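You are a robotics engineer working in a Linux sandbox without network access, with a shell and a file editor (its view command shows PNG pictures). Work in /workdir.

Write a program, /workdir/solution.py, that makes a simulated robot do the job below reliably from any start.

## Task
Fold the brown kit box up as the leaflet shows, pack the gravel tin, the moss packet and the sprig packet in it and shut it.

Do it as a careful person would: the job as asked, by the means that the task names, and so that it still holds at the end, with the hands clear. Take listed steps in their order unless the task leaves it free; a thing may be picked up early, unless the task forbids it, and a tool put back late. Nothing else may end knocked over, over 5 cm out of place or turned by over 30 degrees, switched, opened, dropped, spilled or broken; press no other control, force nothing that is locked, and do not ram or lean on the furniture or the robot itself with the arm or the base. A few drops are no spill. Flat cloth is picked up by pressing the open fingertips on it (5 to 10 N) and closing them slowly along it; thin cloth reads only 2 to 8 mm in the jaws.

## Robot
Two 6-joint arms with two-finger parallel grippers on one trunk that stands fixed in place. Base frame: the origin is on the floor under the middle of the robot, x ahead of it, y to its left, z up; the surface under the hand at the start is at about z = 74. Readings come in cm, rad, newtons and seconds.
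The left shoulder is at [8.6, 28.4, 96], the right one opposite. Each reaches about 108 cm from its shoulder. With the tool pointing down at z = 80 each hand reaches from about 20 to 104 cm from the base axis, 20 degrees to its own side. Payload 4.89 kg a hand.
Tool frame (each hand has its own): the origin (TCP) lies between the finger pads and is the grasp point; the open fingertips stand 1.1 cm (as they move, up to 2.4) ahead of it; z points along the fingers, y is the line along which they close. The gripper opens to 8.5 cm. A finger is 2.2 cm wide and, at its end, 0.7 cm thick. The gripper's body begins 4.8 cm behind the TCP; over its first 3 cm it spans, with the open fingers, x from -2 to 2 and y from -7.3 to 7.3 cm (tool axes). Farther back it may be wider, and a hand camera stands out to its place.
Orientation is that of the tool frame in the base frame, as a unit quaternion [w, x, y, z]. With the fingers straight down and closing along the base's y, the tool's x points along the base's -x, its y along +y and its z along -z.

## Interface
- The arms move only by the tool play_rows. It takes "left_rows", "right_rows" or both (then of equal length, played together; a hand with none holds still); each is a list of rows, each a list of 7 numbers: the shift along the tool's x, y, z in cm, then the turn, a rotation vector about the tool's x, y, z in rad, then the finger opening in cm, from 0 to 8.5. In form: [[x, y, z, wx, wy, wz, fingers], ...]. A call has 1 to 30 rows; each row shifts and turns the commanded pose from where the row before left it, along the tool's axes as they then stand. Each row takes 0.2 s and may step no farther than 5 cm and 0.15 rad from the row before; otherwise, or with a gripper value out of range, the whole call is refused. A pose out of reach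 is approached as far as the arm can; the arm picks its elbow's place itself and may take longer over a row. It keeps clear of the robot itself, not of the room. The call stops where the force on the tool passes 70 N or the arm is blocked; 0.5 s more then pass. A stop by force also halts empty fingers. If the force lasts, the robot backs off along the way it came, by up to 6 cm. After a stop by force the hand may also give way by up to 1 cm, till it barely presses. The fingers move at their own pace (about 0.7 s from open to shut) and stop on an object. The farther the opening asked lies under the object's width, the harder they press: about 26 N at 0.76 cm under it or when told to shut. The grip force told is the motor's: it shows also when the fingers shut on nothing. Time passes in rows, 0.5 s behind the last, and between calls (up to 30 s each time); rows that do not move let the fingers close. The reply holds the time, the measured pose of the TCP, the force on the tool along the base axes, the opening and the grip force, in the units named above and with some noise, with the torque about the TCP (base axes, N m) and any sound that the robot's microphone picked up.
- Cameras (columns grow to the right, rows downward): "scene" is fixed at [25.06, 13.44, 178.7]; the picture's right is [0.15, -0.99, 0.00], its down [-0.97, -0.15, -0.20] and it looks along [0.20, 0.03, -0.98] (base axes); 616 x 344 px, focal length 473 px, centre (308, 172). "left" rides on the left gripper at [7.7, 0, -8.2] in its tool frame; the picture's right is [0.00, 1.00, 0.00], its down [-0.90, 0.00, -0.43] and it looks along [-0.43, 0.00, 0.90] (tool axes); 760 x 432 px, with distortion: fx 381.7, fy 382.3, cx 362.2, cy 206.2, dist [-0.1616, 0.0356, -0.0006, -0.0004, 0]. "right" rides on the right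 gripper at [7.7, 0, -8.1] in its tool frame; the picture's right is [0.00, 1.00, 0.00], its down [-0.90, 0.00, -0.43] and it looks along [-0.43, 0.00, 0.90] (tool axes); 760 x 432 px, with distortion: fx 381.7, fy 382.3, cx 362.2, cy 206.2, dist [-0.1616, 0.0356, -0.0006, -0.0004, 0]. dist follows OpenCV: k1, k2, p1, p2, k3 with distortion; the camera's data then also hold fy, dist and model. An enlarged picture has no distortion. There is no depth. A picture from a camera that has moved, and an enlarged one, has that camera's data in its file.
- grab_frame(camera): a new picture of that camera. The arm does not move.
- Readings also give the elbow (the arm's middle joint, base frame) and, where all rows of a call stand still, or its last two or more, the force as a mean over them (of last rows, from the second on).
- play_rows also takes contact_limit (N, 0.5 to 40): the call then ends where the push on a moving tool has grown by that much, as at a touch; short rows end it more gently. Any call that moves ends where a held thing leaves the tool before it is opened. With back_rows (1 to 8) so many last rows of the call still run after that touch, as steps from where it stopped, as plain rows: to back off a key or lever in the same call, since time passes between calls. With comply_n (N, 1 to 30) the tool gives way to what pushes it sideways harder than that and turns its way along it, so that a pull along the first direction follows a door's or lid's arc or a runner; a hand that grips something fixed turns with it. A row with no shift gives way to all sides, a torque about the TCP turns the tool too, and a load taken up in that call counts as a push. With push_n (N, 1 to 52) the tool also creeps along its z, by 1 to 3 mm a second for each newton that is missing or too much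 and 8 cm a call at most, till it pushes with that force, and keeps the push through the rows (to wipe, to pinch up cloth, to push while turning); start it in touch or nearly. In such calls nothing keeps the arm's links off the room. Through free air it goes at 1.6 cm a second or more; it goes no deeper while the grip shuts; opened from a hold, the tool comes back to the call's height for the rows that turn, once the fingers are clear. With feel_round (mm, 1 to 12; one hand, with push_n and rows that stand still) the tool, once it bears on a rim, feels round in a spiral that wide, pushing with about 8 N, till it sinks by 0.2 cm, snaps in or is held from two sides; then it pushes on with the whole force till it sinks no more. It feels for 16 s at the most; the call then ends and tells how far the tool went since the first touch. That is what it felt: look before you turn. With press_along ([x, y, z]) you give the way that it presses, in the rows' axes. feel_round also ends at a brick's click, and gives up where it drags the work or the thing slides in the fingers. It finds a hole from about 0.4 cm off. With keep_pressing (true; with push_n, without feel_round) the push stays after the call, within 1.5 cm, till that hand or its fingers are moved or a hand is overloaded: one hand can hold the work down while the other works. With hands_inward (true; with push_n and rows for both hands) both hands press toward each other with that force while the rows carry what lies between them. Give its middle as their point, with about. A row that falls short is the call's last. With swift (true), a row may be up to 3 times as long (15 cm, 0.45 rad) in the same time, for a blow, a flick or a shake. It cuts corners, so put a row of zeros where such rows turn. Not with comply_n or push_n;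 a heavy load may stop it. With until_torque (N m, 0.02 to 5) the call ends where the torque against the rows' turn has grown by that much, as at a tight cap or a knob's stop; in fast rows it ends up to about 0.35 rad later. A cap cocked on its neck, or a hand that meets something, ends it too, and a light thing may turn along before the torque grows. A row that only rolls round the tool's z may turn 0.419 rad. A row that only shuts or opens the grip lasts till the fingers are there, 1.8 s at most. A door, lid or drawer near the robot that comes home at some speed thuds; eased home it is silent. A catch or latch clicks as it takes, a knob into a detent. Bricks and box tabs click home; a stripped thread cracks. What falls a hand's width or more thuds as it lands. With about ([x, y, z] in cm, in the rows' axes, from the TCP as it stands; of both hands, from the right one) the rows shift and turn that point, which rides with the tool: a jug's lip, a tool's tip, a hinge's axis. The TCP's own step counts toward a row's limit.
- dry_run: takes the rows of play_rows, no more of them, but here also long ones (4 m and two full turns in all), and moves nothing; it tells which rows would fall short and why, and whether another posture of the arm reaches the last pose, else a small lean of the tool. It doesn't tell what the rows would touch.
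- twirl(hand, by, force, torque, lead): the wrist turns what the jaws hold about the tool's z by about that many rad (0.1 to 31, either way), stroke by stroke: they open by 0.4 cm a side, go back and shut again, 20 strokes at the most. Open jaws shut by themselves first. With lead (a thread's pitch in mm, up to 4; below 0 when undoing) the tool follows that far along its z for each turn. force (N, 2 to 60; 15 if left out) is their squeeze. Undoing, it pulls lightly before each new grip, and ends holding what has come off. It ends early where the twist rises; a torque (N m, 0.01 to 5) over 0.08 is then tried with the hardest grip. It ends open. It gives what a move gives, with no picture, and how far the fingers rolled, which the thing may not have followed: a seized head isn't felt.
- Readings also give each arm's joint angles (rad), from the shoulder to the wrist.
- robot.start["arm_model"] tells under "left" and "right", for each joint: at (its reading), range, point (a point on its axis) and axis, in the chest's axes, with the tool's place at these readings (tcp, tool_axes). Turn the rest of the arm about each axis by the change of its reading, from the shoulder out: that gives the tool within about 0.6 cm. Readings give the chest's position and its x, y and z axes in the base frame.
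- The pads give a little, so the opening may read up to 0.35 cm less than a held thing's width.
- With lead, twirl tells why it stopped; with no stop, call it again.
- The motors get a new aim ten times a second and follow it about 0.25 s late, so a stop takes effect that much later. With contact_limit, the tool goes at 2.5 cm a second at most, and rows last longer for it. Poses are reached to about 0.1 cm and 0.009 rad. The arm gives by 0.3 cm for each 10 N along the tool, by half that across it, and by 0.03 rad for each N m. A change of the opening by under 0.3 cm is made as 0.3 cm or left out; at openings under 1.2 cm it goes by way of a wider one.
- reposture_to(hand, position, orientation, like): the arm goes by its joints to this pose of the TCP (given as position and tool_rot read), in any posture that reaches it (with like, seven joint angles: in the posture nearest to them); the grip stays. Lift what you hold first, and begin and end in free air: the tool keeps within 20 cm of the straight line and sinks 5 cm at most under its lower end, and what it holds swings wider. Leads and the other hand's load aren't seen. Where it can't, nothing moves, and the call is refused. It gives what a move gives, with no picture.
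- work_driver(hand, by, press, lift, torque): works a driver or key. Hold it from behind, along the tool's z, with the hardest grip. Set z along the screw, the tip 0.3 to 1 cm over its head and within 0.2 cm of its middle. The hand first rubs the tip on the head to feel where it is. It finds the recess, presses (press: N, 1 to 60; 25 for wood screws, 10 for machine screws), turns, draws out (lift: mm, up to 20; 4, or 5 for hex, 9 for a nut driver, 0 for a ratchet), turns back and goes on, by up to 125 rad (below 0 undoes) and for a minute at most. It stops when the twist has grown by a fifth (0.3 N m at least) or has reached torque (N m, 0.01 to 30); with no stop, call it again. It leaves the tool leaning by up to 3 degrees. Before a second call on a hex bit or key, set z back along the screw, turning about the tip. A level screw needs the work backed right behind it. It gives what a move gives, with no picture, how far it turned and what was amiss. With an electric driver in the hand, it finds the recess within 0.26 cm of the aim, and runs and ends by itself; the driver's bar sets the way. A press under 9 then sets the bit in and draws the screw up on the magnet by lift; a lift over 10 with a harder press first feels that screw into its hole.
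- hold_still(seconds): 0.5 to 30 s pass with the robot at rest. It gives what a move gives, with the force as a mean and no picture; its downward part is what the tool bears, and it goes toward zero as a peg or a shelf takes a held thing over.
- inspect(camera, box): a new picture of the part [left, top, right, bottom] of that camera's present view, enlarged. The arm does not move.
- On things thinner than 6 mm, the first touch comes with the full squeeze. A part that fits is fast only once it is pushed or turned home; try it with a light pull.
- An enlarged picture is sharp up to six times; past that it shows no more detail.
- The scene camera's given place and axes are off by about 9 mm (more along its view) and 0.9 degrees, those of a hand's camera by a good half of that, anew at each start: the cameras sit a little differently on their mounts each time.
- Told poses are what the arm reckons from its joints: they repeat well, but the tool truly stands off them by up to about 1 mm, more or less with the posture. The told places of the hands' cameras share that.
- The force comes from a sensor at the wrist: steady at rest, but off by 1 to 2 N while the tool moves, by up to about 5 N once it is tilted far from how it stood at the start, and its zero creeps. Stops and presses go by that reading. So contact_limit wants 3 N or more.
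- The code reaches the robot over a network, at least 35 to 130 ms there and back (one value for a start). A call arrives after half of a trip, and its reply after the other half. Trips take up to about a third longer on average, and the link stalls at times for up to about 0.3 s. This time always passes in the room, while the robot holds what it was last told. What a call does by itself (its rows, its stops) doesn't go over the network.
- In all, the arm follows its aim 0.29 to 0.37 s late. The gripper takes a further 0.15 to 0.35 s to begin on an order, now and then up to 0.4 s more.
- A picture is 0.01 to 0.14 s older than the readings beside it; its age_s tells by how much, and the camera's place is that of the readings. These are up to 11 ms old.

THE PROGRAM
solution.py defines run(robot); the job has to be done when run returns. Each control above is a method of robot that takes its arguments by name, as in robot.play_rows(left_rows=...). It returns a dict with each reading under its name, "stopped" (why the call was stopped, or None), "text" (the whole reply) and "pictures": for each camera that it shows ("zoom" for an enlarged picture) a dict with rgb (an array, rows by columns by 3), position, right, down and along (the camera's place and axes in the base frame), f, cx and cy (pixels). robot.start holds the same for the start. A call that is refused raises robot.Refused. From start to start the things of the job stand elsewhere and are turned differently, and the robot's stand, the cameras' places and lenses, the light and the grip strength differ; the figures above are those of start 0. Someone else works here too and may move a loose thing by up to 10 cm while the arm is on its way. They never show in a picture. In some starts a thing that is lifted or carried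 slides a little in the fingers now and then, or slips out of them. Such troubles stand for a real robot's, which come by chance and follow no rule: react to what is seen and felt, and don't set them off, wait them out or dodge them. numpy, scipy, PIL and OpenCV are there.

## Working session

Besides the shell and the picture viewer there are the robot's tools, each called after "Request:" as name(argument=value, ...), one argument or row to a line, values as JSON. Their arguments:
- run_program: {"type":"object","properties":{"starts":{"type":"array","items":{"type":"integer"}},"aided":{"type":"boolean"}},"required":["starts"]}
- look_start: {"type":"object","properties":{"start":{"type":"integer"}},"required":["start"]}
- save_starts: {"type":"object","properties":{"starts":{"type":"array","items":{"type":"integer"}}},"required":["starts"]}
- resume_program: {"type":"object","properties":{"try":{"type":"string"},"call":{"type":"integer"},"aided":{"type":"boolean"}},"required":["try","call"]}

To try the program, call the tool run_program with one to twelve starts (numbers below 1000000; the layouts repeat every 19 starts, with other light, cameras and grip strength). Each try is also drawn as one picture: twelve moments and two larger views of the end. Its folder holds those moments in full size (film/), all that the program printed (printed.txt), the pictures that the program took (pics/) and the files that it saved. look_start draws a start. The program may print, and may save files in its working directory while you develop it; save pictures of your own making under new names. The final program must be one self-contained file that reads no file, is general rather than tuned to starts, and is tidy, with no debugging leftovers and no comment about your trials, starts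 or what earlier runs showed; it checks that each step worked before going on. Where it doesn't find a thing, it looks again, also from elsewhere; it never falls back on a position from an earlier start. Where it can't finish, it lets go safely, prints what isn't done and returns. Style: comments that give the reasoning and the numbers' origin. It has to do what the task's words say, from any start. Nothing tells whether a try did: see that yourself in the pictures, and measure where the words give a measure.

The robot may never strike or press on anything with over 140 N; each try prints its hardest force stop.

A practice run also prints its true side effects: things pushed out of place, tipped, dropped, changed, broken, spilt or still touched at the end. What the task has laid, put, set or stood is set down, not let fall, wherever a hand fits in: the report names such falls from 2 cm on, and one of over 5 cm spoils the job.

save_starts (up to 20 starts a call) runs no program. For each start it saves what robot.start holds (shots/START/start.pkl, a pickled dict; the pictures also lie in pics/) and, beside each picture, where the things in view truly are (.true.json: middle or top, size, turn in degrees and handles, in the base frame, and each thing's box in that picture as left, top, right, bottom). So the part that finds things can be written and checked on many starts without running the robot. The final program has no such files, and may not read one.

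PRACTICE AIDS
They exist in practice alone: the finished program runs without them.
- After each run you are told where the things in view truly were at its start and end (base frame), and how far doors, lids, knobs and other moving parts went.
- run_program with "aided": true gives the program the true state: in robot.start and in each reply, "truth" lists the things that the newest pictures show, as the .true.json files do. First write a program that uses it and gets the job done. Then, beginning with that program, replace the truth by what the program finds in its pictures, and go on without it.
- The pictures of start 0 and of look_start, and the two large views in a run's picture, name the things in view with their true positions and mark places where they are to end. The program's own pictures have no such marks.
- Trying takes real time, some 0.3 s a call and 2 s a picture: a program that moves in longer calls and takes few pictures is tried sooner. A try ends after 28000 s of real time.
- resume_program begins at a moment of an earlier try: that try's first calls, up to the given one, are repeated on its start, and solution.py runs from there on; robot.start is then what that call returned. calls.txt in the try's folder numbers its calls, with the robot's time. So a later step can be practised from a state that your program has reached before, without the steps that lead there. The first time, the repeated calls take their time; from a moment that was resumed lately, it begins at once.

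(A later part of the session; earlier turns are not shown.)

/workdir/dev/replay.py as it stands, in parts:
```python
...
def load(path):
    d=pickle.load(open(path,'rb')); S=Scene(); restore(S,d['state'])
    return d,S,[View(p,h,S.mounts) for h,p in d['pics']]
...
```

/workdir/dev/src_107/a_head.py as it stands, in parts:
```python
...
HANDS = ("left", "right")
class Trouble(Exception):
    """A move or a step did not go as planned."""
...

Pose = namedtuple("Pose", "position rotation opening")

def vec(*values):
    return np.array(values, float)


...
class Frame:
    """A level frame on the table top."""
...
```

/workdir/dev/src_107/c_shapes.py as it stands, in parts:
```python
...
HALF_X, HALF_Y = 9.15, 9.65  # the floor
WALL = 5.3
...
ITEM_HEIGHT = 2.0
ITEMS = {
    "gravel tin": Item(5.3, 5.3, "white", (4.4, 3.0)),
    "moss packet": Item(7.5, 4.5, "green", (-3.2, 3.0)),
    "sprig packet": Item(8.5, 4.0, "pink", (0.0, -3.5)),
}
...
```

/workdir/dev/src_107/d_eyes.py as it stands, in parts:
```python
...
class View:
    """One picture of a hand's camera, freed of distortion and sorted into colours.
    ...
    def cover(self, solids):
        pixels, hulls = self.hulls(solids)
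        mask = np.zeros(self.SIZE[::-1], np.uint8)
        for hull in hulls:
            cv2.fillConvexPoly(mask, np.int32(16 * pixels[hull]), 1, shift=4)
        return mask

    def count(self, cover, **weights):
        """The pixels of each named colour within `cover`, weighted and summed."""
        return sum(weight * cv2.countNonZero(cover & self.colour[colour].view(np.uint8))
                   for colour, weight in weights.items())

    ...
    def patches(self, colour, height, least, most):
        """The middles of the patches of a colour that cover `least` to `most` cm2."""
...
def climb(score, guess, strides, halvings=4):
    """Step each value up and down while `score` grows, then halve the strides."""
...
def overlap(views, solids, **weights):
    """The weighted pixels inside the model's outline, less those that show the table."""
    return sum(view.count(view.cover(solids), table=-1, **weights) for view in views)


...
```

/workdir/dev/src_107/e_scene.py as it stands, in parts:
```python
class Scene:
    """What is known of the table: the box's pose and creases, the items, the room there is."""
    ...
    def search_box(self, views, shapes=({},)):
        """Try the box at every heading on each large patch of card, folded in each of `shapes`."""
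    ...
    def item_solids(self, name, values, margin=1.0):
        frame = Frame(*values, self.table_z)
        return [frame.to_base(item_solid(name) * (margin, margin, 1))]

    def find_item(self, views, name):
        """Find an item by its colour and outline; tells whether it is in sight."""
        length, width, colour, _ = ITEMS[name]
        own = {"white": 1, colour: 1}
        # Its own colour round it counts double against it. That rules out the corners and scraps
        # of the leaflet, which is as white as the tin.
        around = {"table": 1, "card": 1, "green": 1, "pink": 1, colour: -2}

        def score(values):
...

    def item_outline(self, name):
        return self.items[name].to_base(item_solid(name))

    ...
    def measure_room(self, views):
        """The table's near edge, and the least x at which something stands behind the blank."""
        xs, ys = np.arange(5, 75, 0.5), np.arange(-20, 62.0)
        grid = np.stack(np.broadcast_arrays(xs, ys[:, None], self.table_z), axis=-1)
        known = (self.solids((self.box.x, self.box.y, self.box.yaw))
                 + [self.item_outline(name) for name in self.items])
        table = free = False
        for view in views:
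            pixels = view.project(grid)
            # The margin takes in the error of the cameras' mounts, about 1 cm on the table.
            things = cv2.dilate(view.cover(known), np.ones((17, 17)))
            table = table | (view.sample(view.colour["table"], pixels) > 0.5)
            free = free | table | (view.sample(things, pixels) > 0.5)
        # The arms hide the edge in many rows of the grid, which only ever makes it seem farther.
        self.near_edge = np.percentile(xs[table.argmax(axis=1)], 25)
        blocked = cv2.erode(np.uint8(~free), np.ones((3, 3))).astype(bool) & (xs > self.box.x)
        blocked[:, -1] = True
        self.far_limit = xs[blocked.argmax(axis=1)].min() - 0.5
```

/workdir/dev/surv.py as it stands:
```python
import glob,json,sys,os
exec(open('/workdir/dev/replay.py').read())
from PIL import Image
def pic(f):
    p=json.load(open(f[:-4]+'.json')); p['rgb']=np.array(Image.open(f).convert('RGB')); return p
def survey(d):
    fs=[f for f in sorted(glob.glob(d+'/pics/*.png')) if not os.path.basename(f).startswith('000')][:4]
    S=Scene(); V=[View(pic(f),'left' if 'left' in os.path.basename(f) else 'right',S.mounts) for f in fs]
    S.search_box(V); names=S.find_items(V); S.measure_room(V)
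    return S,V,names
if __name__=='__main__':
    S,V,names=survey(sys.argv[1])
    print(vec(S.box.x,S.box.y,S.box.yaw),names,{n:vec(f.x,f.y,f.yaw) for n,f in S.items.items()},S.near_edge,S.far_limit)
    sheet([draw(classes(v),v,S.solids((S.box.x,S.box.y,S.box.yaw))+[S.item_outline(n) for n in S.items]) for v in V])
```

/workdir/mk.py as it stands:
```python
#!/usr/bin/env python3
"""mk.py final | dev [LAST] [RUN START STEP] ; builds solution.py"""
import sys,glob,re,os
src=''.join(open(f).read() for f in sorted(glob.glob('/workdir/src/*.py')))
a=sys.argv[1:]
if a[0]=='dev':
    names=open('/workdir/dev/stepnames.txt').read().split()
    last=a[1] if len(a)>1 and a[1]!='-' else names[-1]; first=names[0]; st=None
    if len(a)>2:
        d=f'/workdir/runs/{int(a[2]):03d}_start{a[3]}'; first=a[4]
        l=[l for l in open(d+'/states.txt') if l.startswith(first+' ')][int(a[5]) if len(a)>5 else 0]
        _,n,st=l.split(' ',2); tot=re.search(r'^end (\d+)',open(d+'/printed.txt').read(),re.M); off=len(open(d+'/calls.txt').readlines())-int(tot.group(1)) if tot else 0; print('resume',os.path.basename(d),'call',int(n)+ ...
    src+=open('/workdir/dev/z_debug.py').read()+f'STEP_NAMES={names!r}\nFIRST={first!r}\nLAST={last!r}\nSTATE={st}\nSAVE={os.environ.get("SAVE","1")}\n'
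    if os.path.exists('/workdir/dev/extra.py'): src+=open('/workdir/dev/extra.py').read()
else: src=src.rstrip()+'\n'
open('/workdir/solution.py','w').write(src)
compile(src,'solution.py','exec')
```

```bash
cd /workdir && cp -r src dev/src_109 && python3 - <<'E'
p='src/e_scene.py'; s=open(p).read()
a=s.index('    def find_item(self, views, name):'); b=s.index('    def item_outline(self, name):')
new='''    def fit_item(self, view, name):
        """An item's pose by its colour and outline and how clear it is, or None if it is unseen."""
        length, width, colour, _ = ITEMS[name]
        own = {"white": 1, colour: 1}
        # Its own colour round it counts double against it. That rules out the corners and scraps
        # of the leaflet, which is as white as the tin.
        around = {"table": 1, "card": 1, "green": 1, "pink": 1, colour: -2}

        def score(values):
            return overlap([view], self.item_solids(name, values), card=-1, **own)

        def clearness(values):
            """The lesser of the right colours' shares inside the outline and round it."""
            inside = view.cover(self.item_solids(name, values))
            ring = view.cover(self.item_solids(name, values, 1.5)) & (1 - inside)
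            area = cv2.countNonZero(inside)
            if area <= 400 or not ring.any() or view.count(inside, **{colour: 1}) <= area / 20:
                return 0
            return min(view.count(inside, **own) / area,
                       view.count(ring, **around) / cv2.countNonZero(ring))

        starts = [(x, y, yaw) for x, y in view.patches(colour, self.table_z + ITEM_HEIGHT, 3, 80)
                  for yaw in ((0,) if length == width else (0, 45, 90, 135))]
        starts.sort(key=clearness, reverse=True)
        found = [climb(score, start, (1, 1, 0 if length == width else 16), halvings=5)[0]
                 for start in starts[:3]]
        best = max(found, key=clearness, default=None)
        if best is None or clearness(best) < 0.6:  # print and shaded sides take up to a third
            return None
        return best, clearness(best)

    def find_items(self, views):
        """The items in sight. The tin, being merely white, is looked for last.

        Each view is fitted by itself: until their mounts are known, the two cameras may differ by
        half a packet's width.
        """
        seen = []
        for name in reversed(ITEMS):
            fits = [self.fit_item(view, name) for view in views]
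            if any(fits):
                best = max(filter(None, fits), key=lambda fit: fit[1])
                x, y, yaw = best[0]
                self.items[name] = Frame(x, y, (yaw + 90) % 180 - 90, self.table_z)
                seen.append(name)
                for view, fit in zip(views, fits):  # the glare on a packet is not the tin
                    outline = self.item_solids(name, (fit or best)[0])
                    view.colour["white"] &= view.cover(outline) == 0
        return seen

'''
s=s[:a]+new+s[b:]
old=s[s.index("        blocked = cv2.erode(np.uint8(~free)"):]
s=s.replace(old,'''        blocked = cv2.erode(np.uint8(~free), np.ones((3, 3))) & (xs > self.box.x)
        blocked[:, -1] = 1
        # The leaflet's stand hides the table right to the back; a small thing beside the blank
        # has free table behind it and does not count.
        labels = cv2.connectedComponents(blocked)[1]
        self.far_limit = xs[(labels == labels[0, -1]).any(axis=0)].min() - 0.5
        if self.far_limit - self.near_edge < 2 * (HALF_X + WALL + 1.5):
            raise Trouble("no room is seen for the blank and a finger on either side")


''')
open(p,'w').write(s)
E
cat > dev/survall.py <<'E'
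import glob,sys,pickle,os,re
src=sys.argv[1]; jit=float(sys.argv[2]); out=sys.argv[3]
code=open('/workdir/dev/surv.py').read().split("if __name__")[0]
code=code.replace("exec(open('/workdir/dev/replay.py').read())","exec(open('/workdir/dev/replay.py').read().replace('/workdir/src/*','/workdir/%s/*'))"%src)
exec(code)
cv2.setNumThreads(1)
seen={}
for d in sorted(glob.glob('/workdir/runs/*_start*')):
    fs=[f for f in sorted(glob.glob(d+'/pics/*.png')) if not os.path.basename(f).startswith('000')][:4]
    if len(fs)<4: continue
    ps=[json.load(open(f[:-4]+'.json'))['position'] for f in fs]
    if abs(ps[0][2]-128.7)>2 or abs(ps[0][1]-40)>2 or abs(ps[2][1]-25)>2: continue
    seen[int(d.split('start')[-1])]=(d,fs)
res={}
for st,(d,fs) in sorted(seen.items()):
    rng=np.random.default_rng(st+int(jit*100))
    S=Scene()
    for h in HANDS: S.mounts[h]=jit*rng.normal(size=6)*0.3
    V=[View(pic(f),'left' if 'left' in os.path.basename(f) else 'right',S.mounts) for f in fs]
    S.search_box(V); names=S.find_items(V)
    try: S.measure_room(V)
    except Trouble as e: print(e)
    res[st]=(vec(S.box.x,S.box.y,S.box.yaw),{n:vec(f.x,f.y,f.yaw) for n,f in S.items.items()},S.near_edge,S.far_limit)
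pickle.dump(res,open(out,'wb')); print(len(res))
E
(time python3 dev/survall.py dev/src_109 0 /tmp/old0.pkl) 2>&1 | tail -5 & (time python3 dev/survall.py src 0 /tmp/new0.pkl) 2>&1 | tail -5; wait
python3 - <<'E'
import pickle,numpy as np
np.set_printoptions(precision=1,suppress=True)
o=pickle.load(open('/tmp/old0.pkl','rb')); n=pickle.load(open('/tmp/new0.pkl','rb'))
for st in o:
    d=[round(float(np.linalg.norm(o[st][1][k][:2]-n[st][1][k][:2])),1) for k in o[st][1] if k in n[st][1]]
    print(st,len(o[st][1]),len(n[st][1]),max(d,default=0),'near',n[st][2],'far',o[st][3],n[st][3], '<<<' if len(o[st][1])<3 or len(n[st][1])<3 or o[st][3]!=n[st][3] else '')
E
```

```text
68

real	1m30.463s
user	1m26.993s
sys	0m1.106s
68

real	1m31.417s
user	1m27.192s
sys	0m0.971s
0 3 3 0.4 near 28.5 far 68.5 68.5 
1 3 3 1.0 near 20.0 far 62.5 62.5 
2 3 3 0.5 near 25.0 far 62.5 62.5 
3 3 3 0.8 near 24.5 far 66.0 66.0 
4 3 3 0.4 near 30.0 far 72.0 72.0 
5 3 3 0.8 near 24.5 far 65.5 65.5 
6 3 3 0.7 near 34.5 far 74.0 74.0 
7 3 3 0.3 near 29.5 far 71.5 71.5 
8 3 3 0.7 near 20.0 far 69.5 69.5 
9 3 3 0.6 near 19.5 far 59.0 59.0 
10 3 3 0.3 near 24.5 far 67.0 67.0 
11 3 3 0.3 near 25.0 far 67.5 67.5 
12 3 3 0.5 near 24.625 far 74.0 74.0 
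13 3 3 1.8 near 35.0 far 74.0 74.0 
14 3 3 0.2 near 29.5 far 74.0 74.0 
15 3 3 0.9 near 35.5 far 74.0 74.0 
16 3 3 0.2 near 30.0 far 69.5 69.5 
17 3 3 0.7 near 20.0 far 59.0 59.0 
18 3 3 0.5 near 19.5 far 58.0 58.0 
19 3 3 0.5 near 30.0 far 69.0 69.0 
20 3 3 0.3 near 19.0 far 61.5 61.5 
21 3 3 0.6 near 25.0 far 62.5 62.5 
22 3 3 0.4 near 25.5 far 66.5 66.5 
23 3 3 1.0 near 29.5 far 73.0 73.0 
24 3 3 1.1 near 24.5 far 66.0 66.0 
25 3 3 2.0 near 35.0 far 74.0 74.0 
26 3 3 0.5 near 28.5 far 72.0 72.0 
27 3 3 0.9 near 20.0 far 69.0 69.0 
28 3 3 1.3 near 20.0 far 60.0 60.0 
29 3 3 0.5 near 23.5 far 67.5 67.5 
30 3 3 0.4 near 25.0 far 67.0 67.0 
31 3 3 0.6 near 24.5 far 73.0 73.0 
32 3 3 0.6 near 35.0 far 74.0 74.0 
33 3 3 0.3 near 29.625 far 74.0 74.0 
34 3 3 1.4 near 35.0 far 74.0 74.0 
35 3 3 0.3 near 29.5 far 68.5 68.5 
36 3 3 0.9 near 19.5 far 59.0 59.0 
37 3 3 0.7 near 20.0 far 58.5 58.5 
38 3 3 0.7 near 30.0 far 69.5 69.5 
39 3 3 0.3 near 20.0 far 62.5 62.5 
40 3 3 0.3 near 25.0 far 62.0 62.0 
41 3 3 0.6 near 24.0 far 65.0 65.0 
42 3 3 0.9 near 28.5 far 72.5 72.5 
43 3 3 1.2 near 24.5 far 66.0 66.0 
44 3 3 0.2 near 34.5 far 74.0 74.0 
45 3 3 0.7 near 29.5 far 71.0 71.0 
46 3 3 1.2 near 19.0 far 68.5 68.5 
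47 3 3 0.9 near 20.0 far 59.0 59.0 
48 3 3 0.9 near 24.0 far 67.5 67.5 
49 3 3 0.8 near 25.0 far 67.0 67.0 
50 3 3 0.5 near 25.0 far 74.0 74.0 
51 3 3 0.6 near 35.0 far 74.0 74.0 
52 3 3 0.6 near 30.0 far 74.0 74.0 
53 3 3 0.5 near 35.0 far 74.0 74.0 
54 3 3 0.3 near 29.5 far 68.5 68.5 
55 3 3 0.6 near 19.5 far 58.5 58.5 
56 1 3 0.8 near 19.0 far 41.5 59.5 <<<
57 3 3 0.5 near 29.5 far 69.0 69.0 
58 3 3 1.1 near 19.0 far 61.5 61.5 
59 3 3 0.3 near 25.0 far 62.0 62.0 
60 3 3 0.6 near 25.0 far 65.5 65.5 
1055 3 3 0.6 near 24.0 far 67.5 67.5 
1066 3 3 0.6 near 25.0 far 62.0 62.0 
1083 3 3 0.2 near 29.5 far 69.0 69.0 
1123 3 3 0.8 near 25.5 far 63.0 63.0 
1134 3 3 0.2 near 34.5 far 74.0 74.0 
1137 3 3 0.4 near 29.5 far 69.5 69.5 
1141 3 3 0.8 near 20.0 far 62.5 62.5 
```

```bash
cd /workdir && sed 's/names=S.find_items(V)/names=[]/' dev/survall.py > dev/survall_noitems.py
(python3 dev/survall.py src 2 /tmp/new2.pkl; python3 dev/survall_noitems.py src 0 /tmp/newn.pkl) & (python3 dev/survall.py dev/src_109 2 /tmp/old2.pkl;python3 dev/survall.py src 3 /tmp/new3.pkl); wait
python3 - <<'E'
import pickle,numpy as np
np.set_printoptions(precision=1,suppress=True)
b=pickle.load(open('/tmp/new0.pkl','rb'))
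for f in ('old2','new2','new3','newn'):
    n=pickle.load(open(f'/tmp/{f}.pkl','rb'))
    miss=[st for st in n if len(n[st][1])<3]
    d=np.array([max([float(np.linalg.norm(b[st][1][k][:2]-n[st][1][k][:2])) for k in n[st][1]],default=0) for st in n])
    df=np.array([n[st][3]-b[st][3] for st in n]); dn=np.array([n[st][2]-b[st][2] for st in n]); db=np.array([np.abs(n[st][0]-b[st][0]) for st in n])
    print(f,'missing',len(miss),miss[:8] if f!='newn' else '','item err',np.sort(d)[-4:],'far',np.sort(df)[:5],np.sort(df)[-3:],'near',dn.min(),dn.max(),'box',db.max(0))
E
```

```text
68
68
68
68
old2 missing 3 [24, 29, 48] item err [2.7 2.9 3.1 3.2] far [-2.  -2.  -1.5 -1.5 -1.5] [2. 2. 2.] near -2.0 1.0 box [2.  2.1 3. ]
new2 missing 0 [] item err [2.5 2.9 3.1 3.3] far [-2.  -2.  -1.5 -1.5 -1.5] [2. 2. 2.] near -2.0 1.0 box [2.  2.1 3. ]
new3 missing 1 [1134] item err [4.4 4.6 5.  5.2] far [-1.5 -1.  -1.  -1.  -1. ] [3.  3.5 4. ] near -3.5 2.0 box [2.8 3.7 7. ]
newn missing 68  item err [0 0 0 0] far [0. 0. 0. 0. 0.] [0. 0. 0.] near 0.0 0.0 box [0. 0. 0.]
```

```bash
cd /workdir && ./mk.py final && awk 'length>100' solution.py | wc -l && python3 -m pyflakes solution.py 2>&1 | head; grep -n "find_item(" solution.py
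```

```text
0
python3.13: No module named pyflakes
```

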